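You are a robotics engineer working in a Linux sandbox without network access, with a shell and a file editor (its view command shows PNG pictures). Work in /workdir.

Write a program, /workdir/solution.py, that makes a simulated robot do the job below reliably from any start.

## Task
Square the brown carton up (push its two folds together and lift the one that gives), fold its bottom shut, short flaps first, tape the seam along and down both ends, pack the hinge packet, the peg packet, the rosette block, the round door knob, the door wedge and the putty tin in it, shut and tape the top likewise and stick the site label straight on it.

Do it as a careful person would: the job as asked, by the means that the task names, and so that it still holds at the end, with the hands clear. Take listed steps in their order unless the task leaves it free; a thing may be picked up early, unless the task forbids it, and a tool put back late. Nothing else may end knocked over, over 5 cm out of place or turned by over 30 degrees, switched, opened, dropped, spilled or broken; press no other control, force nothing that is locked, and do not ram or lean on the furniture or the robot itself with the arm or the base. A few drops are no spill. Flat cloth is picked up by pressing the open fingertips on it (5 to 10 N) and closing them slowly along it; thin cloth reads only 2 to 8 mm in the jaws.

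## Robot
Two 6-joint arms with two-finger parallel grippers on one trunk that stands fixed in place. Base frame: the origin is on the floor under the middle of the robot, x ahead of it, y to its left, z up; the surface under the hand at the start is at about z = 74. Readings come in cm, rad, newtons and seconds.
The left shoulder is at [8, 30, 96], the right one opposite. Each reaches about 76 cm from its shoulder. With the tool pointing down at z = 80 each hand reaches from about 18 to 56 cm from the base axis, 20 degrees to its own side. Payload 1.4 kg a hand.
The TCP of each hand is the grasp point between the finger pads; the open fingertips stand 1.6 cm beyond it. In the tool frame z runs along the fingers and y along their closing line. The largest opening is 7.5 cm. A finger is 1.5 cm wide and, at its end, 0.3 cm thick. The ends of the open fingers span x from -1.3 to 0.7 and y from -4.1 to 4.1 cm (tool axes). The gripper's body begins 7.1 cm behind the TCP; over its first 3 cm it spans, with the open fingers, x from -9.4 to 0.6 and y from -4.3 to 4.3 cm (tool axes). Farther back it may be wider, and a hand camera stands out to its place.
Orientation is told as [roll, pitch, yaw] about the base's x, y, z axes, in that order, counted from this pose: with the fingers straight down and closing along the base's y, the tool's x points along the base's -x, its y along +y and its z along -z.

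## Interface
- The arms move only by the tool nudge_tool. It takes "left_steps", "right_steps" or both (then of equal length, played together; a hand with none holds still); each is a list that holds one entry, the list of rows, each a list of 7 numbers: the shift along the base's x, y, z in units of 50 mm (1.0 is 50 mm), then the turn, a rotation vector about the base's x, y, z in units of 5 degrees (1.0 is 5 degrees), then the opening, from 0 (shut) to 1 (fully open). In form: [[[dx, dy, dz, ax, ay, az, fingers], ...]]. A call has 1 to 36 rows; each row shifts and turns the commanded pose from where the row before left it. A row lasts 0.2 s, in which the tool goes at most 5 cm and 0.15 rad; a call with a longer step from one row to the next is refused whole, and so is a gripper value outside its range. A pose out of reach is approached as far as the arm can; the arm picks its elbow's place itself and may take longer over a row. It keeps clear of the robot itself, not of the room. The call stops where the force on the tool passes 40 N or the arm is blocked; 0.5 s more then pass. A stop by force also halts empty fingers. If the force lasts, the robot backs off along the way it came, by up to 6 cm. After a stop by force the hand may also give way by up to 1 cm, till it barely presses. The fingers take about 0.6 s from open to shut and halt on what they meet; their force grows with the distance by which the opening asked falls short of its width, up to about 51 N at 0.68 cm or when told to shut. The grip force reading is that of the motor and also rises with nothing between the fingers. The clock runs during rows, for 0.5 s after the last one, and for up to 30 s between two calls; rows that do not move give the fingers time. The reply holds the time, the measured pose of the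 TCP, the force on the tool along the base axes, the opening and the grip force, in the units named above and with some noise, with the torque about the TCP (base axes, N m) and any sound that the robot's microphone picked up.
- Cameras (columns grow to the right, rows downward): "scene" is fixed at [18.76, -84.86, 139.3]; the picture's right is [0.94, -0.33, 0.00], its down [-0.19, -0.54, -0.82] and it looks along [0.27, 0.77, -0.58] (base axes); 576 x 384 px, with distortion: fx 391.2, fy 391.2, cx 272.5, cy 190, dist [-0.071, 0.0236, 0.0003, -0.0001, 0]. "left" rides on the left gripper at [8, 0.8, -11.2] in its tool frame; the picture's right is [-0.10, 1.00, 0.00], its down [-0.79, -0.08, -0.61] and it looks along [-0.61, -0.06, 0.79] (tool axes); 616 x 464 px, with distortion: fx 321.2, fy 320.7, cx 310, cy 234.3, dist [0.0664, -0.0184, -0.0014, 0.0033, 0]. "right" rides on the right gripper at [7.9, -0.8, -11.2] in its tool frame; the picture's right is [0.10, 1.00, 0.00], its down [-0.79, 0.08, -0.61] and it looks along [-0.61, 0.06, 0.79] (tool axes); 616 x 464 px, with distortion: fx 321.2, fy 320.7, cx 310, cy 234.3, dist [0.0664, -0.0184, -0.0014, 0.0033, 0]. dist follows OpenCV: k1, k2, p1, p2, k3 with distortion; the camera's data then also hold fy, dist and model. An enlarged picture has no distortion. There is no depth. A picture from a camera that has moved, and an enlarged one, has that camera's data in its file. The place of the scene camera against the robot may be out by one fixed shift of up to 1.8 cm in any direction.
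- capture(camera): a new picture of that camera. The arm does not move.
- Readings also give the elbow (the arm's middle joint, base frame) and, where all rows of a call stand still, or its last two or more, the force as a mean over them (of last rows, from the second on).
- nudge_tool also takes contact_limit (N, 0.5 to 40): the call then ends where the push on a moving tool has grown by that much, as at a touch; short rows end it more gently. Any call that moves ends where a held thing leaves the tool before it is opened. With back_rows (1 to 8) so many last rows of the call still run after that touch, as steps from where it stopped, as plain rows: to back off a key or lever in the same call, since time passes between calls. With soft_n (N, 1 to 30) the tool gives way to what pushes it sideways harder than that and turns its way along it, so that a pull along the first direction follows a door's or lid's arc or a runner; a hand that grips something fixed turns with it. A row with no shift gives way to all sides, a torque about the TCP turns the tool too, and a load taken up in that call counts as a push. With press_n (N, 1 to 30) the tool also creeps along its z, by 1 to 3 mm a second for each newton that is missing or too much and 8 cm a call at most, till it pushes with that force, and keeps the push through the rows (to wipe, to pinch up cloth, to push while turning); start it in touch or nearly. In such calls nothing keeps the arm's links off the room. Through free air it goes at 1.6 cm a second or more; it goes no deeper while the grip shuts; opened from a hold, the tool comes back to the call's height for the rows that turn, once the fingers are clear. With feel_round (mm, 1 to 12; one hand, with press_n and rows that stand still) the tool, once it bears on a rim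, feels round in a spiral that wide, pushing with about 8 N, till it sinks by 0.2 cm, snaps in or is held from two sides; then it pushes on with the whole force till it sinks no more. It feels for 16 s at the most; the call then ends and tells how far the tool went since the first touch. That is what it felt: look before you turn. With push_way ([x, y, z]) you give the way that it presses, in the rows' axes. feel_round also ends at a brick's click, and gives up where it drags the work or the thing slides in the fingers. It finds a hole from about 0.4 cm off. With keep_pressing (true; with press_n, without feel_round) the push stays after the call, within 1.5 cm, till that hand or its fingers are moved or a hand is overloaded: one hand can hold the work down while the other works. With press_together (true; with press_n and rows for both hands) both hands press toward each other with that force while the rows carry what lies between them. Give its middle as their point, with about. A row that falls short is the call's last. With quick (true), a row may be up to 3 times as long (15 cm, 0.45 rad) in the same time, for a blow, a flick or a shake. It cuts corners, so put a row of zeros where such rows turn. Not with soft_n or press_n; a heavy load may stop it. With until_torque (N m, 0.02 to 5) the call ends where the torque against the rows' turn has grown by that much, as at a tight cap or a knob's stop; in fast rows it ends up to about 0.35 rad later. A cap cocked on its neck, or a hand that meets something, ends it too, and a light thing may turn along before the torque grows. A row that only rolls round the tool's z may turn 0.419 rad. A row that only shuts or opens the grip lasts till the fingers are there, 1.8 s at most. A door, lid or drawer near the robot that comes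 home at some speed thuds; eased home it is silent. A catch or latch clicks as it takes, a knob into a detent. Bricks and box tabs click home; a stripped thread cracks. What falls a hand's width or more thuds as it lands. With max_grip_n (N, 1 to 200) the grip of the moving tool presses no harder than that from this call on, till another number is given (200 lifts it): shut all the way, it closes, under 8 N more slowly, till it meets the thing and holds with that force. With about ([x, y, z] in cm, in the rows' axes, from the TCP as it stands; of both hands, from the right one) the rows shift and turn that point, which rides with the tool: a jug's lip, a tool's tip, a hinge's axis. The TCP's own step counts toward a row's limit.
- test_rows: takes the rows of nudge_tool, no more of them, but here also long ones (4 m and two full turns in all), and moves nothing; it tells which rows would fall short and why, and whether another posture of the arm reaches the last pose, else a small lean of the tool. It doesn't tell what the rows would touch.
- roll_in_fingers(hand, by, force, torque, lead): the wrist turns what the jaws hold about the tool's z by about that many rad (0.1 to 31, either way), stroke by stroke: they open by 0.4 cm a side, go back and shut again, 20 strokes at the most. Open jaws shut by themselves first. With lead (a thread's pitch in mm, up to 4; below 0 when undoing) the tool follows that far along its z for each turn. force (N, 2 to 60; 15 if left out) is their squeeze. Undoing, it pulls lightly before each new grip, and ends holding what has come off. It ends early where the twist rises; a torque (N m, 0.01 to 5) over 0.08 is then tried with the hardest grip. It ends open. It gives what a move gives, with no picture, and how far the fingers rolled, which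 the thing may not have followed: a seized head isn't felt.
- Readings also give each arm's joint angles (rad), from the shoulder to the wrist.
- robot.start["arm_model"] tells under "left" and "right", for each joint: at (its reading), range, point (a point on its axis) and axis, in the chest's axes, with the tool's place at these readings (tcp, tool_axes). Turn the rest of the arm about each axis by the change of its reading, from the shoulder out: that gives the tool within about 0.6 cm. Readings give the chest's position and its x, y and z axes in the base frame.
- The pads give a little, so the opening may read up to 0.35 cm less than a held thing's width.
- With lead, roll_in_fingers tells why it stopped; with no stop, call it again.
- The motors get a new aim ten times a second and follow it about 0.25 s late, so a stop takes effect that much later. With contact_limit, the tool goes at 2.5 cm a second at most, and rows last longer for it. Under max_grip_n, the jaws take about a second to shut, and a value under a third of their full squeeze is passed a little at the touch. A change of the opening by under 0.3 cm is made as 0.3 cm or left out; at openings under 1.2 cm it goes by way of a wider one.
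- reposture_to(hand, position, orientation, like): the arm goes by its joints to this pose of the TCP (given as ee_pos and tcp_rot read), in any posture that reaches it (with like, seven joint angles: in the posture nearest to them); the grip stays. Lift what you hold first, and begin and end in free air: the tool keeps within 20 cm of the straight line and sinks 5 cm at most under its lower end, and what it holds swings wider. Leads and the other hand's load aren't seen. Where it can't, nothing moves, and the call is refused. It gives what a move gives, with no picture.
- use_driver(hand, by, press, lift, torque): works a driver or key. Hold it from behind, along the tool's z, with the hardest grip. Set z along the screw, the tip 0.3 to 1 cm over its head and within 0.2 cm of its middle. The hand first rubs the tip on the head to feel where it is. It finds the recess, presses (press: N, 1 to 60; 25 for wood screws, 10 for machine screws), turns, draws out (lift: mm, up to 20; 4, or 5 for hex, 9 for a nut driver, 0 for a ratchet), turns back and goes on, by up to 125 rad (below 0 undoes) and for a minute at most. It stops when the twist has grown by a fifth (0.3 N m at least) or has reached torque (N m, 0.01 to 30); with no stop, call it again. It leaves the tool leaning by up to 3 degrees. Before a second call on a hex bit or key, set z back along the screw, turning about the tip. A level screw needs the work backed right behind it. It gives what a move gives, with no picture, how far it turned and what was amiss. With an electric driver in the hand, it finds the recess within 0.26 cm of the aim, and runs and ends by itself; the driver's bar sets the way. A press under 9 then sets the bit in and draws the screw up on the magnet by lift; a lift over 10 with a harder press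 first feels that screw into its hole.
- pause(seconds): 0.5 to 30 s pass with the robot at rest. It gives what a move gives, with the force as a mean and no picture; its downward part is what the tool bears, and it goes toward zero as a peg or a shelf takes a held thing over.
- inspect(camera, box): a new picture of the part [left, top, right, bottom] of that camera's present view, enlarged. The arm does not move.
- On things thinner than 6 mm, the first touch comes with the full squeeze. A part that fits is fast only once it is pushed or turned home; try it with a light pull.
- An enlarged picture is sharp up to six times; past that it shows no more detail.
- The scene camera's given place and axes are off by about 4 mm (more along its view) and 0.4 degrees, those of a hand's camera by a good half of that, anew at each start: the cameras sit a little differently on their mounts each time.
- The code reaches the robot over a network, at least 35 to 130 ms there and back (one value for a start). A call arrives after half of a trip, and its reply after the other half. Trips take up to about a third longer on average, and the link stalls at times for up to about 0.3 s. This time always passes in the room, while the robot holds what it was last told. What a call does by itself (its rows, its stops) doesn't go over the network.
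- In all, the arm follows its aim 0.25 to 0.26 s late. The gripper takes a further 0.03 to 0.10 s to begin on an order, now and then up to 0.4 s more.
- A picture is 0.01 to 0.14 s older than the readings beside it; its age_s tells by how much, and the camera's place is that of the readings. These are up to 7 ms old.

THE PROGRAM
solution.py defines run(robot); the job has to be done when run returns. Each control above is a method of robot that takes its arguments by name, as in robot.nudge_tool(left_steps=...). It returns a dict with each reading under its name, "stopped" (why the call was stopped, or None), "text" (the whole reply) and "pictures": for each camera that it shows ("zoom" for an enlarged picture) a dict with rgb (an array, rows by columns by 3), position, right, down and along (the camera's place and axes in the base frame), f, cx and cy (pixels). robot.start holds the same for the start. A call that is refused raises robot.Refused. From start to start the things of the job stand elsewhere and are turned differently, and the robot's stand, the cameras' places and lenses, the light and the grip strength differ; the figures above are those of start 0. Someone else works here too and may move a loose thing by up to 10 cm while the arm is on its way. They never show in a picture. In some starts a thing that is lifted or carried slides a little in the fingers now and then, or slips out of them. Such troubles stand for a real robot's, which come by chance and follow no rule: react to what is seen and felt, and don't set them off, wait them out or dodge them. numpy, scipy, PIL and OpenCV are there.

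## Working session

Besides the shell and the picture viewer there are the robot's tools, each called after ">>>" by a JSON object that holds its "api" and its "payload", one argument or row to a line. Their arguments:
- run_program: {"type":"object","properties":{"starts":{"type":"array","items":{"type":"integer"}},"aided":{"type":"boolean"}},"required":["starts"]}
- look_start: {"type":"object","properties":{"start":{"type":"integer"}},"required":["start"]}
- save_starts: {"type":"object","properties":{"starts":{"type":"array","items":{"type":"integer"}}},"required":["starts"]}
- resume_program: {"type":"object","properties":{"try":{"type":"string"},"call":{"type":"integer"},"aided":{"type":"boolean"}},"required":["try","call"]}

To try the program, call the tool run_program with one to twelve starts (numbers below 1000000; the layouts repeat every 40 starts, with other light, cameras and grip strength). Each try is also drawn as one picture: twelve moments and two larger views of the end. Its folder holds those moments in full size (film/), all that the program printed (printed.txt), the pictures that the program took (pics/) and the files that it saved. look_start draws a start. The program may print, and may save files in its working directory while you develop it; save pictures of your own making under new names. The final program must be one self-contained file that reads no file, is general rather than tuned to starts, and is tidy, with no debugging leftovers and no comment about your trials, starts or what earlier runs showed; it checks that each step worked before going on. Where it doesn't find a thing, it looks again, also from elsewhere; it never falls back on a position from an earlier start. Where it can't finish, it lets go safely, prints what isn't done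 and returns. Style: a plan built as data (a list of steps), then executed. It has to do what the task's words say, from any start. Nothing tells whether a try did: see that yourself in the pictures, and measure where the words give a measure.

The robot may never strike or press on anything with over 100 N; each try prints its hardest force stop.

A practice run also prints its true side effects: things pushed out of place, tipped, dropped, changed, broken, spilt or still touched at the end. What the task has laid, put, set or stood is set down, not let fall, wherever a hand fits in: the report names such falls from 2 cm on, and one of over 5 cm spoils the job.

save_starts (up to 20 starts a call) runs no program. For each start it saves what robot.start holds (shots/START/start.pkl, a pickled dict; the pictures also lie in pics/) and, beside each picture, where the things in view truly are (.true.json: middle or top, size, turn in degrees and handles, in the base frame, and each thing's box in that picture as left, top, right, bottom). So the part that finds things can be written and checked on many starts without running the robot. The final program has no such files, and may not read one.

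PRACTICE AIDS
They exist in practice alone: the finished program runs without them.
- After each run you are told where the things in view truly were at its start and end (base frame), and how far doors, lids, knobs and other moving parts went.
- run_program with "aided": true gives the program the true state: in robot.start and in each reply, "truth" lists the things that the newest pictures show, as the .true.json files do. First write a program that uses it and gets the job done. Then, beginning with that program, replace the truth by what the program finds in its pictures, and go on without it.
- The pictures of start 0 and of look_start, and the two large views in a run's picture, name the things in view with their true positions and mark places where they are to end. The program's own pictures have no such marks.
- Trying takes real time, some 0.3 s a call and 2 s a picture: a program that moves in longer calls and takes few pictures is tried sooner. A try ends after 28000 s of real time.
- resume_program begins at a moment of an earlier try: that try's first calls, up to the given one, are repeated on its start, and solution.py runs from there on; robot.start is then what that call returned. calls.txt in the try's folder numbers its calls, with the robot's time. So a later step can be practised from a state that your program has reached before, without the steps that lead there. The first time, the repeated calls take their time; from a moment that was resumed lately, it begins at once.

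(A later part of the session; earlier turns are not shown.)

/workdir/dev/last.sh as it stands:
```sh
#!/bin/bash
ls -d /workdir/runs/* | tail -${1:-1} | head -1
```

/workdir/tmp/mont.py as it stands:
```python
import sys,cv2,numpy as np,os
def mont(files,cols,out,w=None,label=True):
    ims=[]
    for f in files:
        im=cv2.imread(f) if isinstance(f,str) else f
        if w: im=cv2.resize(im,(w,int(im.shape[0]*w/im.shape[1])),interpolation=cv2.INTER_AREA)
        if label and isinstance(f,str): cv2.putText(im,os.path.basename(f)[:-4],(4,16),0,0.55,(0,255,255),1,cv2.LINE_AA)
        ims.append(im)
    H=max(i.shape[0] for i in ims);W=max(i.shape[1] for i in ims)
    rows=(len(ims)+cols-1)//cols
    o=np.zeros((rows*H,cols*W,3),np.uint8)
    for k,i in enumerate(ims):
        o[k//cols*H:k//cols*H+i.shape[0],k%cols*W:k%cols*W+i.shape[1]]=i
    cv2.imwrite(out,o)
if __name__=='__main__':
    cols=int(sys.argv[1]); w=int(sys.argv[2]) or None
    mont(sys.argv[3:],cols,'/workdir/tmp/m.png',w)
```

```bash
cd /workdir; d=$(dev/last.sh); cat $d/log.txt | cut -c1-330; ls $d/pics/*.png | tr '\n' ' ' | sed 's#/workdir/runs/[^/]*/pics/##g'; python3 tmp/mont.py 4 400 $d/pics/*zoom.png
```

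```text
{'name': 'blue tape gun', 'centre': [45.9, -35.3, 76.9], 'size': [30.7, 12.5, 5.8], 'yaw': 5.0, 'tilt': 0, 'foot_top_z': [74.0, 79.8], 'handles': [[36.7, -37.8, 76.9]]}
['brown carton', 'hinge packet', 'brown carton inside', 'peg packet', 'rosette block', 'round door knob', 'door wedge', 'putty tin', 'site label', 'brown carton back bottom flap', 'brown carton front bottom flap', 'brown carton left bottom flap', 'brown carton right bottom flap', 'brown carton back wall', 'brown carton left wall
[at] t=8.3 r p=[ 40.09 -37.84  77.27] dp=[ 0.52 -0.28  0.37] dR=[-0.3 -1.   0.1] F=[ 1.1 -0.1 -3.2] op=5.3 gf=0.1 
[grip] t=9.7 r p=[ 40.01 -37.9   77.27] dp=[ 0.44 -0.34  0.37] dR=[-0.4 -0.7  0.1] F=[-0.9  0.1 -0.1] op=2.23 gf=51.0 
{'name': 'blue tape gun', 'centre': [45.9, -35.2, 76.9], 'size': [30.7, 12.5, 5.8], 'yaw': 4.0, 'tilt': 0, 'foot_top_z': [74.0, 79.9], 'handles': [[36.7, -37.6, 76.9]]}
[-6.06 -2.28  0.37]
[lift] t=11.6 r p=[ 38.33 -37.63  86.11] dp=[-1.68  0.27 -1.16] dR=[0.8 4.  0. ] F=[ 0.1  0.8 -6.2] op=2.18 gf=51.1 
{'name': 'blue tape gun', 'centre': [44.0, -34.8, 85.2], 'size': [30.7, 12.5, 5.8], 'yaw': 6.0, 'tilt': 7, 'foot_top_z': [80.4, 90.0], 'handles': [[34.9, -37.5, 86.0]]}
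   !! margin right -0.03 [ 44.08 -26.94 105.75] [ 0.33 -0.28  2.18  0.43  1.94 -2.08]
   !! margin right -0.14 [ 44.27 -26.42 106.06] [ 0.34 -0.29  2.2   0.4   1.94 -2.19]
   !! margin right -0.25 [ 44.47 -25.9  106.36] [ 0.34 -0.3   2.21  0.38  1.93 -2.3 ]
   !! margin right -0.36 [ 44.66 -25.38 106.67] [ 0.34 -0.3   2.22  0.36  1.92 -2.41]
   !! margin right -0.47 [ 44.85 -24.85 106.98] [ 0.33 -0.31  2.23  0.35  1.9  -2.53]
   !! margin right -0.59 [ 45.05 -24.33 107.29] [ 0.33 -0.32  2.23  0.34  1.89 -2.64]
   !! margin right -0.7 [ 45.24 -23.81 107.6 ] [ 0.32 -0.32  2.23  0.33  1.87 -2.76]
   !! margin right -0.81 [ 45.44 -23.29 107.91] [ 0.31 -0.32  2.23  0.32  1.84 -2.87]
   !! margin right -0.93 [ 45.63 -22.77 108.21] [ 0.3  -0.32  2.22  0.32  1.82 -2.98]
   !! right hand out of reach, approached as far as the arm can: row 13 (row 13: joint 6 at its end (1 is at the shoulder); short by 0.8 cm and 0.105 rad) || stopped: None
   !! margin right -0.09 [ 43.37 -26.33 103.07] [ 0.35 -0.26  2.24  0.43  1.94 -2.15]
   !! margin right -0.21 [ 43.7  -25.82 102.66] [ 0.35 -0.27  2.28  0.36  1.94 -2.26]
   !! margin right -0.33 [ 44.02 -25.31 102.26] [ 0.35 -0.27  2.33  0.29  1.93 -2.38]
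   !! margin right -0.44 [ 44.34 -24.8  101.85] [ 0.35 -0.27  2.37  0.22  1.92 -2.5 ]
   !! margin right -0.57 [ 44.66 -24.29 101.44] [ 0.34 -0.26  2.41  0.15  1.9  -2.62]
   !! margin right -0.69 [ 44.99 -23.79 101.03] [ 0.33 -0.26  2.44  0.08  1.88 -2.74]
   !! margin right -0.81 [ 45.31 -23.28 100.62] [ 0.31 -0.25  2.47  0.02  1.85 -2.86]
   !! margin right -0.93 [ 45.63 -22.77 100.21] [ 0.3  -0.23  2.49 -0.04  1.82 -2.98]
   !! right hand out of reach, approached as far as the arm can: row 1 (row 1: joint 6 at its end (1 is at the shoulder); short by 0.5 cm and 0.122 rad) || stopped: None
air roller [ 46.69 -14.25  87.74] F [ 2.4  1.1 -3.5] M [-0.11, -0.02, 0.01] op 2.18 [42.1, -24.9, 96.3] 90.0 71 [43.5, 4.0, 74.2]
   !! margin right -0.1 [ 43.38 -26.21 102.71] [ 0.35 -0.26  2.25  0.41  1.94 -2.15]
   !! margin right -0.21 [ 43.7  -25.72 101.92] [ 0.36 -0.26  2.31  0.32  1.94 -2.27]
   !! margin right -0.33 [ 44.02 -25.23 101.14] [ 0.35 -0.26  2.36  0.24  1.93 -2.38]
   !! margin right -0.45 [ 44.35 -24.73 100.35] [ 0.35 -0.25  2.42  0.15  1.92 -2.5 ]
   !! margin right -0.57 [ 44.67 -24.24  99.57] [ 0.34 -0.23  2.46  0.06  1.9  -2.62]
   !! margin right -0.69 [ 44.99 -23.75  98.78] [ 0.33 -0.21  2.5  -0.03  1.88 -2.74]
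   !! margin right -0.81 [ 45.31 -23.26  98.  ] [ 0.31 -0.19  2.54 -0.11  1.85 -2.86]
   !! margin right -0.93 [ 45.63 -22.77  97.21] [ 0.3  -0.15  2.57 -0.2   1.82 -2.98]
   !! right hand out of reach, approached as far as the arm can: row 1 (row 1: joint 6 at its end (1 is at the shoulder); short by 0.6 cm and 0.122 rad) || stopped: None
z77 roller [ 46.64 -14.24  87.71] F [ 2.3  0.9 -1.6] M [-0.06, 0.01, 0.03] op 2.18 [42.1, -24.8, 96.4] 90.0 72 [43.5, 4.0, 74.2]
   !! margin right -0.09 [ 43.33 -26.17 102.73] [ 0.36 -0.26  2.25  0.41  1.94 -2.14]
   !! margin right -0.19 [ 43.62 -25.75 101.91] [ 0.36 -0.26  2.31  0.33  1.94 -2.25]
   !! margin right -0.29 [ 43.9  -25.32 101.1 ] [ 0.36 -0.25  2.36  0.25  1.94 -2.35]
   !! margin right -0.4 [ 44.19 -24.9  100.28] [ 0.35 -0.25  2.41  0.17  1.93 -2.45]
   !! margin right -0.5 [ 44.48 -24.47  99.47] [ 0.35 -0.23  2.45  0.08  1.91 -2.56]
   !! margin right -0.61 [ 44.77 -24.04  98.66] [ 0.34 -0.21  2.5  -0.    1.89 -2.66]
   !! margin right -0.72 [ 45.05 -23.62  97.84] [ 0.33 -0.19  2.53 -0.09  1.87 -2.77]
   !! margin right -0.82 [ 45.34 -23.19  97.03] [ 0.31 -0.16  2.56 -0.17  1.85 -2.88]
   !! margin right -0.93 [ 45.63 -22.77  96.21] [ 0.3  -0.12  2.59 -0.25  1.82 -2.98]
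   !! right hand out of reach, approached as far as the arm can: row 1 (row 1: joint 6 at its end (1 is at the shoulder); short by 0.6 cm and 0.105 rad) || stopped: None
z76 roller [ 46.61 -14.17  87.69] F [ 1.6  0.6 -2.8] M [-0.09, 0.06, 0.08] op 2.18 [42.1, -24.7, 96.4] 90.0 72 [43.5, 4.0, 74.2]
   !! margin right -0.08 [ 43.3  -26.13 102.73] [ 0.36 -0.26  2.25  0.42  1.95 -2.13]
   !! margin right -0.17 [ 43.56 -25.75 101.89] [ 0.36 -0.26  2.3   0.34  1.95 -2.23]
   !! margin right -0.26 [ 43.82 -25.38 101.06] [ 0.36 -0.25  2.35  0.26  1.94 -2.32]
   !! margin right -0.36 [ 44.08 -25.01 100.22] [ 0.36 -0.24  2.4   0.18  1.93 -2.41]
   !! margin right -0.45 [ 44.34 -24.63  99.39] [ 0.35 -0.23  2.45  0.1   1.92 -2.51]
   !! margin right -0.55 [ 44.59 -24.26  98.55] [ 0.34 -0.21  2.49  0.02  1.91 -2.6 ]
   !! margin right -0.64 [ 44.85 -23.89  97.72] [ 0.33 -0.19  2.53 -0.07  1.89 -2.7 ]
   !! margin right -0.74 [ 45.11 -23.51  96.88] [ 0.32 -0.16  2.56 -0.15  1.87 -2.79]
   !! margin right -0.83 [ 45.37 -23.14  96.05] [ 0.31 -0.13  2.59 -0.23  1.84 -2.89]
   !! margin right -0.93 [ 45.63 -22.77  95.21] [ 0.3  -0.09  2.61 -0.31  1.82 -2.98]
   !! right hand out of reach, approached as far as the arm can: row 1 (row 1: joint 6 at its end (1 is at the shoulder); short by 0.5 cm and 0.105 rad) || stopped: None
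z75 roller [ 46.58 -14.06  87.63] F [ 2.8  0.9 -3. ] M [-0.1, -0.01, -0.01] op 2.18 [42.1, -24.6, 96.3] 90.0 72 [43.5, 4.0, 74.2]
   !! margin right -0.07 [ 43.23 -26.05 102.66] [ 0.37 -0.26  2.25  0.42  1.95 -2.12]
   !! margin right -0.15 [ 43.47 -25.72 101.81] [ 0.37 -0.26  2.3   0.34  1.95 -2.21]
   !! margin right -0.24 [ 43.71 -25.39 100.97] [ 0.37 -0.25  2.35  0.27  1.95 -2.29]
   !! margin right -0.32 [ 43.95 -25.07 100.12] [ 0.36 -0.24  2.4   0.19  1.94 -2.38]
   !! margin right -0.41 [ 44.19 -24.74  99.28] [ 0.36 -0.23  2.44  0.11  1.93 -2.46]
   !! margin right -0.49 [ 44.43 -24.41  98.43] [ 0.35 -0.21  2.48  0.03  1.92 -2.55]
   !! margin right -0.58 [ 44.67 -24.08  97.59] [ 0.34 -0.19  2.52 -0.05  1.9  -2.64]
   !! margin right -0.67 [ 44.91 -23.75  96.75] [ 0.33 -0.16  2.55 -0.13  1.88 -2.72]
   !! margin right -0.75 [ 45.15 -23.42  95.9 ] [ 0.32 -0.13  2.59 -0.21  1.86 -2.81]
   !! margin right -0.84 [ 45.39 -23.1   95.06] [ 0.31 -0.09  2.61 -0.29  1.84 -2.9 ]
   !! margin right -0.93 [ 45.63 -22.77  94.21] [ 0.3  -0.05  2.63 -0.37  1.82 -2.98]
   !! right hand out of reach, approached as far as the arm can: row 1 (row 1: joint 6 at its end (1 is at the shoulder); short by 0.7 cm and 0.087 rad) || stopped: None
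z74 roller [ 46.42 -14.04  87.29] F [ 3.4  0.9 -2.4] M [-0.12, 0.0, 0.01] op 2.18 [42.0, -24.6, 96.0] 90.0 72 [43.5, 4.0, 74.2]
   !! margin right -0.07 [ 43.14 -25.8  102.4 ] [ 0.38 -0.26  2.26  0.41  1.96 -2.12]
   !! margin right -0.14 [ 43.39 -25.29 101.58] [ 0.38 -0.25  2.3   0.34  1.96 -2.2 ]
   !! margin right -0.22 [ 43.64 -24.79 100.76] [ 0.39 -0.24  2.35  0.27  1.96 -2.28]
   !! margin right -0.3 [ 43.89 -24.29  99.95] [ 0.39 -0.23  2.39  0.19  1.96 -2.36]
   !! margin right -0.38 [ 44.14 -23.79  99.13] [ 0.39 -0.21  2.43  0.11  1.96 -2.44]
   !! margin right -0.46 [ 44.38 -23.28  98.31] [ 0.39 -0.19  2.47  0.04  1.95 -2.52]
   !! margin right -0.55 [ 44.63 -22.78  97.49] [ 0.39 -0.17  2.5  -0.04  1.94 -2.6 ]
   !! margin right -0.63 [ 44.88 -22.28  96.67] [ 0.39 -0.14  2.54 -0.12  1.93 -2.69]
   !! margin right -0.71 [ 45.13 -21.77  95.85] [ 0.39 -0.1   2.56 -0.2   1.91 -2.77]
   !! margin right -0.8 [ 45.38 -21.27  95.03] [ 0.38 -0.07  2.59 -0.27  1.9  -2.85]
   !! margin right -0.88 [ 45.63 -20.77  94.21] [ 0.37 -0.03  2.61 -0.35  1.88 -2.94]
   !! right hand out of reach, approached as far as the arm can: row 1 (row 1: joint 6 at its end (1 is at the shoulder); short by 1.7 cm and 0.087 rad) || stopped: None
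y-18 roller [ 46.49 -13.85  87.41] F [ 2.   1.  -2.4] M [-0.09, 0.01, 0.0] op 2.18 [42.0, -24.4, 96.1] 90.0 72 [43.5, 4.0, 74.2]
   !! margin right -0.05 [ 43.13 -25.55 102.63] [ 0.39 -0.25  2.25  0.42  1.96 -2.11]
   !! margin right -0.11 [ 43.34 -24.98 101.93] [ 0.4  -0.25  2.29  0.36  1.97 -2.17]
   !! margin right -0.17 [ 43.55 -24.42 101.23] [ 0.41 -0.24  2.32  0.3   1.98 -2.23]
   !! margin right -0.24 [ 43.75 -23.85 100.53] [ 0.42 -0.23  2.36  0.24  1.98 -2.29]
   !! margin right -0.3 [ 43.96 -23.29  99.82] [ 0.42 -0.21  2.39  0.18  1.98 -2.36]
   !! margin right -0.37 [ 44.17 -22.72  99.12] [ 0.43 -0.19  2.42  0.11  1.98 -2.42]
   !! margin right -0.43 [ 44.38 -22.16  98.42] [ 0.43 -0.17  2.45  0.05  1.98 -2.49]
   !! margin right -0.5 [ 44.59 -21.59  97.72] [ 0.44 -0.15  2.48 -0.01  1.97 -2.55]
   !! margin right -0.56 [ 44.8  -21.03  97.02] [ 0.44 -0.12  2.5  -0.08  1.97 -2.62]
   !! margin right -0.63 [ 45.   -20.46  96.32] [ 0.44 -0.1   2.52 -0.14  1.96 -2.69]
   !! margin right -0.7 [ 45.21 -19.9   95.62] [ 0.44 -0.07  2.54 -0.21  1.95 -2.75]
   !! margin right -0.77 [ 45.42 -19.33  94.92] [ 0.45 -0.03  2.56 -0.27  1.94 -2.82]
   !! margin right -0.83 [ 45.63 -18.77  94.21] [ 0.44  0.    2.57 -0.33  1.93 -2.89]
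   !! right hand out of reach, approached as far as the arm can: row 1 (row 1: joint 6 at its end (1 is at the shoulder); short by 1.5 cm and 0.087 rad) || stopped: None
y-16 roller [ 46.39 -13.67  87.34] F [ 2.1  0.7 -2.5] M [-0.07, 0.02, 0.0] op 2.18 [42.0, -24.2, 96.1] 90.0 73 [43.5, 4.0, 74.2]
   !! margin right -0.04 [ 43.03 -25.09 102.7 ] [ 0.41 -0.25  2.24  0.42  1.98 -2.1 ]
   !! margin right -0.09 [ 43.23 -24.38 102.04] [ 0.42 -0.24  2.28  0.37  1.99 -2.15]
   !! margin right -0.14 [ 43.43 -23.66 101.39] [ 0.44 -0.23  2.31  0.32  2.   -2.2 ]
   !! margin right -0.19 [ 43.63 -22.94 100.74] [ 0.45 -0.21  2.33  0.26  2.01 -2.25]
   !! margin right -0.25 [ 43.83 -22.22 100.09] [ 0.47 -0.19  2.36  0.21  2.01 -2.3 ]
   !! margin right -0.3 [ 44.03 -21.51  99.43] [ 0.48 -0.18  2.39  0.15  2.02 -2.36]
   !! margin right -0.36 [ 44.23 -20.79  98.78] [ 0.49 -0.15  2.41  0.09  2.02 -2.41]
   !! margin right -0.42 [ 44.43 -20.07  98.13] [ 0.5  -0.13  2.43  0.04  2.02 -2.47]
   !! margin right -0.47 [ 44.63 -19.35  97.48] [ 0.51 -0.1   2.45 -0.02  2.03 -2.53]
   !! margin right -0.53 [ 44.83 -18.64  96.82] [ 0.52 -0.07  2.47 -0.08  2.02 -2.59]
   !! margin right -0.59 [ 45.03 -17.92  96.17] [ 0.53 -0.04  2.48 -0.13  2.02 -2.64]
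   !! margin right -0.65 [ 45.23 -17.2   95.52] [ 0.53 -0.01  2.49 -0.19  2.02 -2.7 ]
   !! margin right -0.71 [ 45.43 -16.48  94.87] [ 0.54  0.02  2.5  -0.24  2.01 -2.76]
   !! margin right -0.77 [ 45.63 -15.77  94.21] [ 0.54  0.06  2.51 -0.29  2.01 -2.82]
   !! right hand out of reach, approached as far as the arm can: row 1 (row 1: joint 6 at its end (1 is at the shoulder); short by 1.6 cm and 0.07 rad) || stopped: None
y-13 roller [ 46.43 -13.73  87.23] F [ 1.5  0.  -1.5] M [-0.08, 0.02, 0.04] op 2.18 [42.0, -24.2, 96.1] 89.0 73 [43.5, 4.0, 74.2]
   !! margin right -0.03 [ 43.   -25.04 102.75] [ 0.41 -0.25  2.24  0.43  1.99 -2.08]
   !! margin right -0.07 [ 43.17 -24.28 102.21] [ 0.43 -0.24  2.26  0.38  2.   -2.12]
   !! margin right -0.1 [ 43.33 -23.51 101.68] [ 0.45 -0.22  2.28  0.34  2.01 -2.16]
   !! margin right -0.14 [ 43.5  -22.74 101.15] [ 0.47 -0.21  2.31  0.3   2.02 -2.2 ]
   !! margin right -0.18 [ 43.66 -21.97 100.61] [ 0.49 -0.19  2.32  0.26  2.03 -2.23]
   !! margin right -0.22 [ 43.82 -21.21 100.08] [ 0.5  -0.17  2.34  0.21  2.04 -2.27]
   !! margin right -0.26 [ 43.99 -20.44  99.55] [ 0.52 -0.15  2.36  0.17  2.05 -2.31]
   !! margin right -0.3 [ 44.15 -19.67  99.01] [ 0.53 -0.13  2.37  0.13  2.06 -2.36]
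   !! margin right -0.34 [ 44.32 -18.91  98.48] [ 0.55 -0.11  2.39  0.08  2.06 -2.4 ]
   !! margin right -0.39 [ 44.48 -18.14  97.95] [ 0.56 -0.08  2.4   0.04  2.07 -2.44]
   !! margin right -0.43 [ 44.65 -17.37  97.41] [ 0.57 -0.06  2.41 -0.    2.07 -2.48]
   !! margin right -0.47 [ 44.81 -16.6   96.88] [ 0.58 -0.03  2.42 -0.05  2.07 -2.53]
   !! margin right -0.52 [ 44.97 -15.84  96.35] [ 0.6  -0.    2.42 -0.09  2.08 -2.57]
   !! margin right -0.56 [ 45.14 -15.07  95.81] [ 0.61  0.02  2.43 -0.13  2.08 -2.62]
   !! margin right -0.61 [ 45.3  -14.3   95.28] [ 0.61  0.05  2.43 -0.17  2.08 -2.66]
   !! margin right -0.66 [ 45.47 -13.53  94.75] [ 0.62  0.08  2.43 -0.21  2.08 -2.71]
   !! margin right -0.7 [ 45.63 -12.77  94.21] [ 0.63  0.11  2.43 -0.25  2.08 -2.76]
   !! right hand out of reach, approached as far as the arm can: row 1 (row 1: joint 6 at its end (1 is at the shoulder); short by 1.4 cm and 0.07 rad) || stopped: None
y-10 roller [ 46.31 -13.43  87.09] F [ 1.  -0.8 -2.6] M [-0.09, 0.01, 0.05] op 2.18 [41.9, -23.9, 96.0] 90.0 73 [43.5, 4.0, 74.2]
   !! margin right -0.02 [ 42.92 -24.62 102.73] [ 0.43 -0.24  2.24  0.43  2.   -2.07]
   !! margin right -0.05 [ 43.07 -23.79 102.25] [ 0.45 -0.23  2.25  0.39  2.01 -2.1 ]
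   !! margin right -0.07 [ 43.22 -22.97 101.78] [ 0.47 -0.22  2.27  0.36  2.03 -2.13]
   !! margin right -0.1 [ 43.37 -22.14 101.31] [ 0.49 -0.2   2.29  0.32  2.04 -2.16]
   !! margin right -0.14 [ 43.52 -21.32 100.84] [ 0.51 -0.18  2.3   0.29  2.05 -2.19]
   !! margin right -0.17 [ 43.67 -20.49 100.36] [ 0.53 -0.16  2.31  0.25  2.06 -2.22]
   !! margin right -0.2 [ 43.82 -19.67  99.89] [ 0.55 -0.14  2.32  0.21  2.07 -2.25]
   !! margin right -0.23 [ 43.97 -18.84  99.42] [ 0.57 -0.12  2.33  0.18  2.08 -2.29]
   !! margin right -0.27 [ 44.12 -18.02  98.94] [ 0.58 -0.09  2.34  0.14  2.09 -2.32]
   !! margin right -0.3 [ 44.28 -17.19  98.47] [ 0.6  -0.07  2.35  0.11  2.1  -2.36]
   !! margin right -0.34 [ 44.43 -16.37  98.  ] [ 0.62 -0.05  2.35  0.07  2.11 -2.39]
   !! margin right -0.37 [ 44.58 -15.54  97.52] [ 0.63 -0.02  2.36  0.03  2.11 -2.43]
   !! margin right -0.41 [ 44.73 -14.72  97.05] [ 0.64  0.01  2.36 -0.    2.12 -2.46]
   !! margin right -0.45 [ 44.88 -13.89  96.58] [ 0.66  0.03  2.36 -0.04  2.12 -2.5 ]
   !! margin right -0.48 [ 45.03 -13.07  96.11] [ 0.67  0.06  2.36 -0.07  2.13 -2.54]
   !! margin right -0.52 [ 45.18 -12.24  95.63] [ 0.68  0.09  2.36 -0.1   2.13 -2.58]
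   !! margin right -0.56 [ 45.33 -11.42  95.16] [ 0.69  0.12  2.36 -0.13  2.13 -2.62]
   !! margin right -0.6 [ 45.48 -10.59  94.69] [ 0.7   0.15  2.35 -0.16  2.13 -2.66]
   !! margin right -0.64 [45.63 -9.77 94.21] [ 0.71  0.18  2.35 -0.19  2.13 -2.7 ]
   !! right hand out of reach, approached as far as the arm can: row 1 (row 1: joint 6 at its end (1 is at the shoulder); short by 1.3 cm and 0.052 rad) || stopped: None
y-7 roller [ 46.2  -13.16  86.83] F [ 0.7 -0.3 -2.3] M [-0.1, 0.0, 0.03] op 2.18 [41.9, -23.6, 95.8] 89.0 74 [43.5, 4.0, 74.2]
   !! margin right -0.03 [ 42.88 -24.43 102.29] [ 0.43 -0.25  2.27  0.38  1.99 -2.09]
   !! margin right -0.07 [ 43.09 -23.82 101.54] [ 0.43 -0.25  2.31  0.31  1.98 -2.13]
   !! margin right -0.12 [ 43.3  -23.21 100.79] [ 0.44 -0.24  2.35  0.24  1.96 -2.17]
   !! margin right -0.16 [ 43.52 -22.6  100.04] [ 0.44 -0.23  2.39  0.17  1.95 -2.21]
   !! margin right -0.2 [ 43.73 -22.    99.29] [ 0.45 -0.21  2.43  0.1   1.94 -2.25]
   !! margin right -0.24 [ 43.94 -21.39  98.54] [ 0.45 -0.19  2.46  0.03  1.92 -2.3 ]
   !! margin right -0.28 [ 44.15 -20.78  97.79] [ 0.45 -0.17  2.49 -0.04  1.9  -2.34]
   !! margin right -0.32 [ 44.36 -20.17  97.04] [ 0.46 -0.15  2.52 -0.12  1.89 -2.38]
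   !! margin right -0.36 [ 44.57 -19.56  96.3 ] [ 0.46 -0.11  2.54 -0.19  1.87 -2.42]
   !! margin right -0.41 [ 44.78 -18.95  95.55] [ 0.46 -0.08  2.57 -0.26  1.85 -2.46]
   !! margin right -0.45 [ 45.   -18.34  94.8 ] [ 0.46 -0.04  2.58 -0.34  1.82 -2.5 ]
   !! margin right -0.49 [ 45.21 -17.73  94.05] [ 0.45  0.    2.6  -0.41  1.8  -2.54]
   !! margin right -0.53 [ 45.42 -17.12  93.3 ] [ 0.45  0.05  2.61 -0.48  1.78 -2.58]
   !! margin right -0.57 [ 45.63 -16.51  92.55] [ 0.45  0.09  2.62 -0.55  1.75 -2.62]
   !! right hand out of reach, approached as far as the arm can: row 1 (row 1: joint 6 at its end (1 is at the shoulder); short by 1.7 cm and 0.07 rad) || stopped: None
phi20 roller [ 46.09 -13.04  86.54] F [-0.3 -0.8 -2.2] M [-0.08, -0.03, -0.03] op 2.18 [41.9, -23.4, 95.6] 90.0 74 [43.5, 4.0, 74.2]
   !! margin right -0.03 [ 42.86 -24.71 101.89] [ 0.41 -0.26  2.29  0.36  1.97 -2.08]
   !! margin right -0.06 [ 43.05 -24.53 100.98] [ 0.4  -0.26  2.35  0.28  1.93 -2.12]
   !! margin right -0.09 [ 43.23 -24.36 100.06] [ 0.39 -0.26  2.4   0.2   1.9  -2.15]
   !! margin right -0.13 [ 43.42 -24.19  99.15] [ 0.37 -0.26  2.45  0.11  1.86 -2.18]
   !! margin right -0.16 [ 43.6  -24.02  98.24] [ 0.36 -0.25  2.5   0.02  1.83 -2.21]
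   !! margin right -0.19 [ 43.79 -23.84  97.33] [ 0.34 -0.23  2.54 -0.07  1.79 -2.24]
   !! margin right -0.22 [ 43.97 -23.67  96.42] [ 0.33 -0.21  2.59 -0.16  1.75 -2.27]
   !! margin right -0.24 [ 44.16 -23.5   95.5 ] [ 0.31 -0.17  2.63 -0.25  1.71 -2.3 ]
   !! margin right -0.27 [ 44.34 -23.32  94.59] [ 0.29 -0.14  2.66 -0.35  1.66 -2.33]
   !! margin right -0.3 [ 44.52 -23.15  93.68] [ 0.28 -0.09  2.7  -0.45  1.62 -2.35]
   !! margin right -0.32 [ 44.71 -22.98  92.77] [ 0.26 -0.03  2.72 -0.56  1.57 -2.38]
   !! margin right -0.34 [ 44.89 -22.8   91.85] [ 0.24  0.03  2.75 -0.66  1.53 -2.4 ]
   !! margin right -0.37 [ 45.08 -22.63  90.94] [ 0.22  0.1   2.76 -0.77  1.48 -2.42]
   !! margin right -0.39 [ 45.26 -22.46  90.03] [ 0.2   0.18  2.78 -0.88  1.43 -2.44]
   !! margin right -0.41 [ 45.45 -22.29  89.12] [ 0.18  0.27  2.78 -0.98  1.38 -2.46]
   !! margin right -0.43 [ 45.63 -22.11  88.21] [ 0.17  0.35  2.78 -1.08  1.34 -2.48]
   !! right hand out of reach, approached as far as the arm can: row 1 (row 1: joint 6 at its end (1 is at the shoulder); short by 0.6 cm and 0.052 rad) || stopped: None
phi40 roller [ 45.99 -13.01  86.24] F [-0.1 -0.4 -2. ] M [-0.13, 0.06, 0.01] op 2.18 [41.8, -23.4, 95.3] 90.0 74 [43.5, 4.0, 74.2]
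   !! margin right -0.02 [ 42.77 -24.83 101.55] [ 0.41 -0.26  2.3   0.35  1.96 -2.08]
   !! margin right -0.05 [ 42.94 -24.79 100.6 ] [ 0.39 -0.27  2.36  0.26  1.92 -2.11]
   !! margin right -0.08 [ 43.11 -24.76  99.65] [ 0.37 -0.27  2.42  0.18  1.88 -2.13]
   !! margin right -0.1 [ 43.27 -24.73  98.69] [ 0.35 -0.26  2.47  0.09  1.84 -2.16]
   !! margin right -0.13 [ 43.44 -24.69  97.74] [ 0.33 -0.25  2.52 -0.    1.8  -2.18]
   !! margin right -0.15 [ 43.61 -24.66  96.79] [ 0.31 -0.24  2.57 -0.09  1.75 -2.21]
   !! margin right -0.17 [ 43.78 -24.63  95.84] [ 0.29 -0.21  2.61 -0.19  1.71 -2.23]
   !! margin right -0.19 [ 43.95 -24.59  94.89] [ 0.27 -0.18  2.66 -0.29  1.66 -2.25]
   !! margin right -0.21 [ 44.12 -24.56  93.94] [ 0.25 -0.13  2.69 -0.39  1.61 -2.27]
   !! margin right -0.23 [ 44.28 -24.53  92.99] [ 0.22 -0.08  2.73 -0.5   1.56 -2.28]
   !! margin right -0.24 [ 44.45 -24.5   92.03] [ 0.2  -0.02  2.76 -0.61  1.51 -2.3 ]
   !! margin right -0.26 [ 44.62 -24.46  91.08] [ 0.18  0.05  2.78 -0.73  1.46 -2.31]
   !! margin right -0.27 [ 44.79 -24.43  90.13] [ 0.16  0.13  2.8  -0.85  1.41 -2.33]
   !! margin right -0.28 [ 44.96 -24.4   89.18] [ 0.13  0.22  2.81 -0.96  1.36 -2.34]
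   !! margin right -0.3 [ 45.13 -24.36  88.23] [ 0.11  0.32  2.81 -1.08  1.31 -2.35]
   !! margin right -0.3 [ 45.29 -24.33  87.28] [ 0.09  0.42  2.81 -1.19  1.25 -2.36]
   !! margin right -0.31 [ 45.46 -24.3   86.32] [ 0.07  0.51  2.8  -1.3   1.2  -2.37]
   !! margin right -0.32 [ 45.63 -24.26  85.37] [ 0.04  0.61  2.78 -1.4   1.15 -2.37]
   !! right hand out of reach, approached as far as the arm can: row 1 (row 1: joint 6 at its end (1 is at the shoulder); short by 0.6 cm and 0.052 rad) || stopped: None
phi50 roller [ 46.04 -12.89  85.92] F [-0.7 -0.4 -2.7] M [-0.11, -0.02, -0.01] op 2.18 [41.8, -23.3, 94.9] 90.0 74 [43.5, 4.0, 74.2]
   !! margin right -0.02 [ 42.73 -24.82 101.2 ] [ 0.41 -0.26  2.32  0.33  1.96 -2.07]
   !! margin right -0.04 [ 42.87 -24.88 100.25] [ 0.39 -0.27  2.38  0.24  1.92 -2.09]
   !! margin right -0.06 [ 43.02 -24.93  99.3 ] [ 0.37 -0.27  2.43  0.16  1.88 -2.11]
   !! margin right -0.08 [ 43.16 -24.98  98.35] [ 0.35 -0.26  2.48  0.07  1.84 -2.13]
   !! margin right -0.1 [ 43.31 -25.04  97.4 ] [ 0.33 -0.25  2.53 -0.01  1.79 -2.15]
   !! margin right -0.11 [ 43.45 -25.09  96.45] [ 0.3  -0.24  2.58 -0.1   1.75 -2.17]
   !! margin right -0.13 [ 43.6  -25.14  95.5 ] [ 0.28 -0.21  2.63 -0.2   1.7  -2.18]
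   !! margin right -0.14 [ 43.74 -25.2   94.55] [ 0.26 -0.18  2.67 -0.3   1.65 -2.19]
   !! margin right -0.15 [ 43.89 -25.25  93.6 ] [ 0.23 -0.14  2.71 -0.4   1.6  -2.21]
   !! margin right -0.16 [ 44.03 -25.3   92.65] [ 0.21 -0.09  2.74 -0.51  1.55 -2.22]
   !! margin right -0.17 [ 44.18 -25.36  91.71] [ 0.18 -0.03  2.77 -0.62  1.5  -2.23]
   !! margin right -0.18 [ 44.32 -25.41  90.76] [ 0.16  0.05  2.79 -0.74  1.45 -2.23]
   !! margin right -0.19 [ 44.47 -25.46  89.81] [ 0.13  0.13  2.81 -0.86  1.4  -2.24]
   !! margin right -0.19 [ 44.61 -25.52  88.86] [ 0.11  0.22  2.82 -0.98  1.35 -2.24]
   !! margin right -0.19 [ 44.76 -25.57  87.91] [ 0.08  0.31  2.83 -1.1   1.3  -2.25]
   !! margin right -0.19 [ 44.9  -25.62  86.96] [ 0.06  0.42  2.83 -1.22  1.25 -2.25]
   !! margin right -0.19 [ 45.05 -25.68  86.01] [ 0.04  0.52  2.82 -1.33  1.2  -2.25]
   !! margin right -0.19 [ 45.19 -25.73  85.06] [ 0.01  0.62  2.81 -1.43  1.14 -2.25]
   !! margin right -0.19 [ 45.34 -25.78  84.11] [-0.01  0.72  2.78 -1.53  1.09 -2.24]
   !! margin right -0.18 [ 45.48 -25.84  83.16] [-0.03  0.81  2.76 -1.62  1.05 -2.24]
   !! margin right -0.18 [ 45.63 -25.89  82.21] [-0.05  0.9   2.72 -1.69  1.   -2.23]
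   !! right hand out of reach, approached as far as the arm can: row 1 (row 1: joint 6 at its end (1 is at the shoulder); short by 0.5 cm and 0.035 rad) || stopped: None
phi60 roller [ 46.07 -12.82  85.56] F [ 1.7  0.5 -3. ] M [-0.19, -0.02, -0.04] op 2.18 [41.8, -23.3, 94.5] 89.0 74 [43.5, 4.0, 74.2]
   !! margin right -0.01 [ 42.66 -24.84 100.78] [ 0.41 -0.26  2.34  0.3   1.96 -2.06]
   !! margin right -0.03 [ 42.79 -24.93  99.83] [ 0.39 -0.27  2.39  0.22  1.92 -2.08]
   !! margin right -0.04 [ 42.92 -25.02  98.87] [ 0.37 -0.27  2.45  0.14  1.88 -2.1 ]
   !! margin right -0.05 [ 43.05 -25.12  97.92] [ 0.35 -0.26  2.5   0.05  1.83 -2.11]
   !! margin right -0.07 [ 43.18 -25.21  96.96] [ 0.32 -0.25  2.55 -0.03  1.79 -2.12]
   !! margin right -0.08 [ 43.31 -25.3   96.01] [ 0.3  -0.23  2.59 -0.12  1.74 -2.13]
   !! margin right -0.09 [ 43.43 -25.39  95.05] [ 0.28 -0.21  2.64 -0.22  1.7  -2.14]
   !! margin right -0.09 [ 43.56 -25.48  94.1 ] [ 0.25 -0.17  2.68 -0.32  1.65 -2.15]
   !! margin right -0.1 [ 43.69 -25.57  93.14] [ 0.23 -0.13  2.72 -0.42  1.6  -2.15]
   !! margin right -0.1 [ 43.82 -25.66  92.19] [ 0.2  -0.08  2.75 -0.53  1.55 -2.16]
   !! margin right -0.11 [ 43.95 -25.75  91.23] [ 0.18 -0.02  2.78 -0.64  1.5  -2.16]
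   !! margin right -0.11 [ 44.08 -25.85  90.28] [ 0.15  0.06  2.81 -0.76  1.46 -2.17]
   !! margin right -0.11 [ 44.21 -25.94  89.32] [ 0.13  0.14  2.82 -0.88  1.41 -2.17]
   !! margin right -0.11 [ 44.34 -26.03  88.37] [ 0.1   0.23  2.84 -1.01  1.36 -2.16]
   !! margin right -0.11 [ 44.47 -26.12  87.41] [ 0.08  0.33  2.84 -1.13  1.31 -2.16]
   !! margin right -0.1 [ 44.6  -26.21  86.46] [ 0.05  0.43  2.84 -1.25  1.26 -2.16]
   !! margin right -0.1 [ 44.73 -26.3   85.5 ] [ 0.03  0.54  2.83 -1.37  1.21 -2.15]
   !! margin right -0.09 [ 44.86 -26.39  84.54] [ 0.01  0.64  2.82 -1.48  1.16 -2.14]
   !! margin right -0.08 [ 44.98 -26.48  83.59] [-0.01  0.74  2.8  -1.58  1.11 -2.13]
   !! margin right -0.14 [ 45.11 -26.58  82.63] [-0.04  0.84  2.77 -1.67  1.06 -2.12]
   !! margin right -0.22 [ 45.24 -26.67  81.68] [-0.06  0.93  2.73 -1.75  1.02 -2.11]
   !! margin right -0.29 [ 45.37 -26.76  80.72] [-0.08  1.02  2.7  -1.82  0.97 -2.09]
   !! margin right -0.35 [ 45.5  -26.85  79.77] [-0.1   1.1   2.65 -1.89  0.93 -2.07]
   !! margin right -0.41 [ 45.63 -26.94  78.81] [-0.11  1.18  2.6  -1.94  0.88 -2.05]
   !! right hand out of reach, approached as far as the arm can: row 1 (row 1: joint 6 at its end (1 is at the shoulder); short by 0.4 cm and 0.035 rad) || stopped: None
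phi70 roller [ 46.01 -12.75  85.  ] F [ 1.3  2.1 -2.5] M [-0.18, -0.01, -0.03] op 2.18 [41.7, -23.2, 93.8] 89.0 74 [43.5, 4.0, 74.2]
   !! margin right -0.02 [ 42.62 -24.91 100.15] [ 0.4  -0.27  2.38  0.26  1.94 -2.07]
   !! margin right -0.04 [ 42.79 -25.03  99.22] [ 0.37 -0.28  2.44  0.16  1.88 -2.09]
   !! margin right -0.06 [ 42.97 -25.15  98.29] [ 0.34 -0.28  2.5   0.07  1.83 -2.11]
   !! margin right -0.07 [ 43.15 -25.27  97.35] [ 0.31 -0.27  2.55 -0.03  1.77 -2.13]
   !! margin right -0.08 [ 43.33 -25.39  96.42] [ 0.28 -0.25  2.6  -0.13  1.71 -2.14]
   !! margin right -0.09 [ 43.5  -25.51  95.49] [ 0.25 -0.23  2.65 -0.24  1.64 -2.15]
   !! margin right -0.1 [ 43.68 -25.63  94.56] [ 0.22 -0.19  2.7  -0.35  1.58 -2.16]
   !! margin right -0.11 [ 43.86 -25.75  93.63] [ 0.18 -0.14  2.74 -0.47  1.51 -2.16]
   !! margin right -0.11 [ 44.04 -25.87  92.7 ] [ 0.15 -0.08  2.77 -0.6   1.45 -2.17]
   !! margin right -0.11 [ 44.21 -25.99  91.77] [ 0.12 -0.    2.8  -0.73  1.38 -2.17]
   !! margin right -0.11 [ 44.39 -26.1   90.83] [ 0.08  0.09  2.82 -0.87  1.32 -2.16]
   !! margin right -0.1 [ 44.57 -26.22  89.9 ] [ 0.05  0.19  2.84 -1.01  1.25 -2.16]
   !! margin right -0.09 [ 44.74 -26.34  88.97] [ 0.02  0.3   2.84 -1.15  1.19 -2.15]
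   !! margin right -0.08 [ 44.92 -26.46  88.04] [-0.01  0.42  2.84 -1.29  1.12 -2.14]
   !! margin right -0.07 [ 45.1  -26.58  87.11] [-0.04  0.54  2.83 -1.43  1.06 -2.12]
   !! margin right -0.05 [ 45.28 -26.7   86.18] [-0.06  0.65  2.8  -1.55  1.   -2.1 ]
   !! margin right -0.13 [ 45.45 -26.82  85.24] [-0.09  0.77  2.77 -1.67  0.94 -2.08]
   !! margin right -0.23 [ 45.63 -26.94  84.31] [-0.11  0.87  2.73 -1.77  0.88 -2.05]
   !! right hand out of reach, approached as far as the arm can: row 1 (row 1: joint 6 at its end (1 is at the shoulder); short by 0.5 cm and 0.035 rad) || stopped: None
up roller [ 45.89 -12.21  84.43] F [ 2.5  2.4 -4.1] M [-0.2, 0.0, -0.05] op 2.18 [41.6, -22.8, 93.0] 90.0 74 [43.5, 4.0, 74.2]
   !! margin right -0.07 [ 42.85 -23.88 100.52] [ 0.42 -0.27  2.38  0.23  1.92 -2.13]
   !! margin right -0.15 [ 43.32 -23.15 100.78] [ 0.4  -0.28  2.41  0.16  1.87 -2.21]
   !! margin right -0.23 [ 43.78 -22.42 101.05] [ 0.39 -0.29  2.44  0.1   1.82 -2.28]
   !! margin right -0.3 [ 44.24 -21.69 101.32] [ 0.37 -0.29  2.46  0.03  1.76 -2.36]
   !! margin right -0.37 [ 44.7  -20.96 101.59] [ 0.35 -0.28  2.47 -0.02  1.69 -2.43]
   !! margin right -0.44 [ 45.17 -20.23 101.85] [ 0.33 -0.27  2.48 -0.08  1.62 -2.5 ]
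   !! margin right -0.51 [ 45.63 -19.5  102.12] [ 0.31 -0.26  2.49 -0.13  1.54 -2.56]
   !! right hand out of reach, approached as far as the arm can: row 1 (row 1: joint 6 at its end (1 is at the shoulder); short by 0.7 cm and 0.087 rad) || stopped: None
up roller [ 45.93 -12.04  84.51] F [ 2.   2.2 -3.1] M [-0.22, -0.01, -0.05] op 2.18 [41.6, -22.8, 93.0] 90.0 74 [43.5, 4.0, 74.2]
dict_keys(['brown carton', 'hinge packet', 'brown carton inside', 'peg packet', 'rosette block', 'round door knob', 'door wedge', 'putty tin', 'site label', 'brown carton back bottom flap', 'brown carton front bottom flap', 'brown carton left bottom flap', 'brown carton right bottom flap', 'brown carton back wall', 'brown carton
000_left.png 000_right.png 000_scene.png 002_right.png 003_scene.png 009_right.png 015_left.png 016_zoom.png 020_left.png 021_zoom.png 024_left.png 025_zoom.png 028_left.png 029_zoom.png 033_left.png 034_zoom.png 036_left.png 037_zoom.png 040_left.png 041_zoom.png 043_left.png 044_zoom.png 047_left.png 048_zoom.png 050_left.png 051_zoom.png 053_left.png 054_zoom.png 056_left.png 057_zoom.png 058_scene.png 
```

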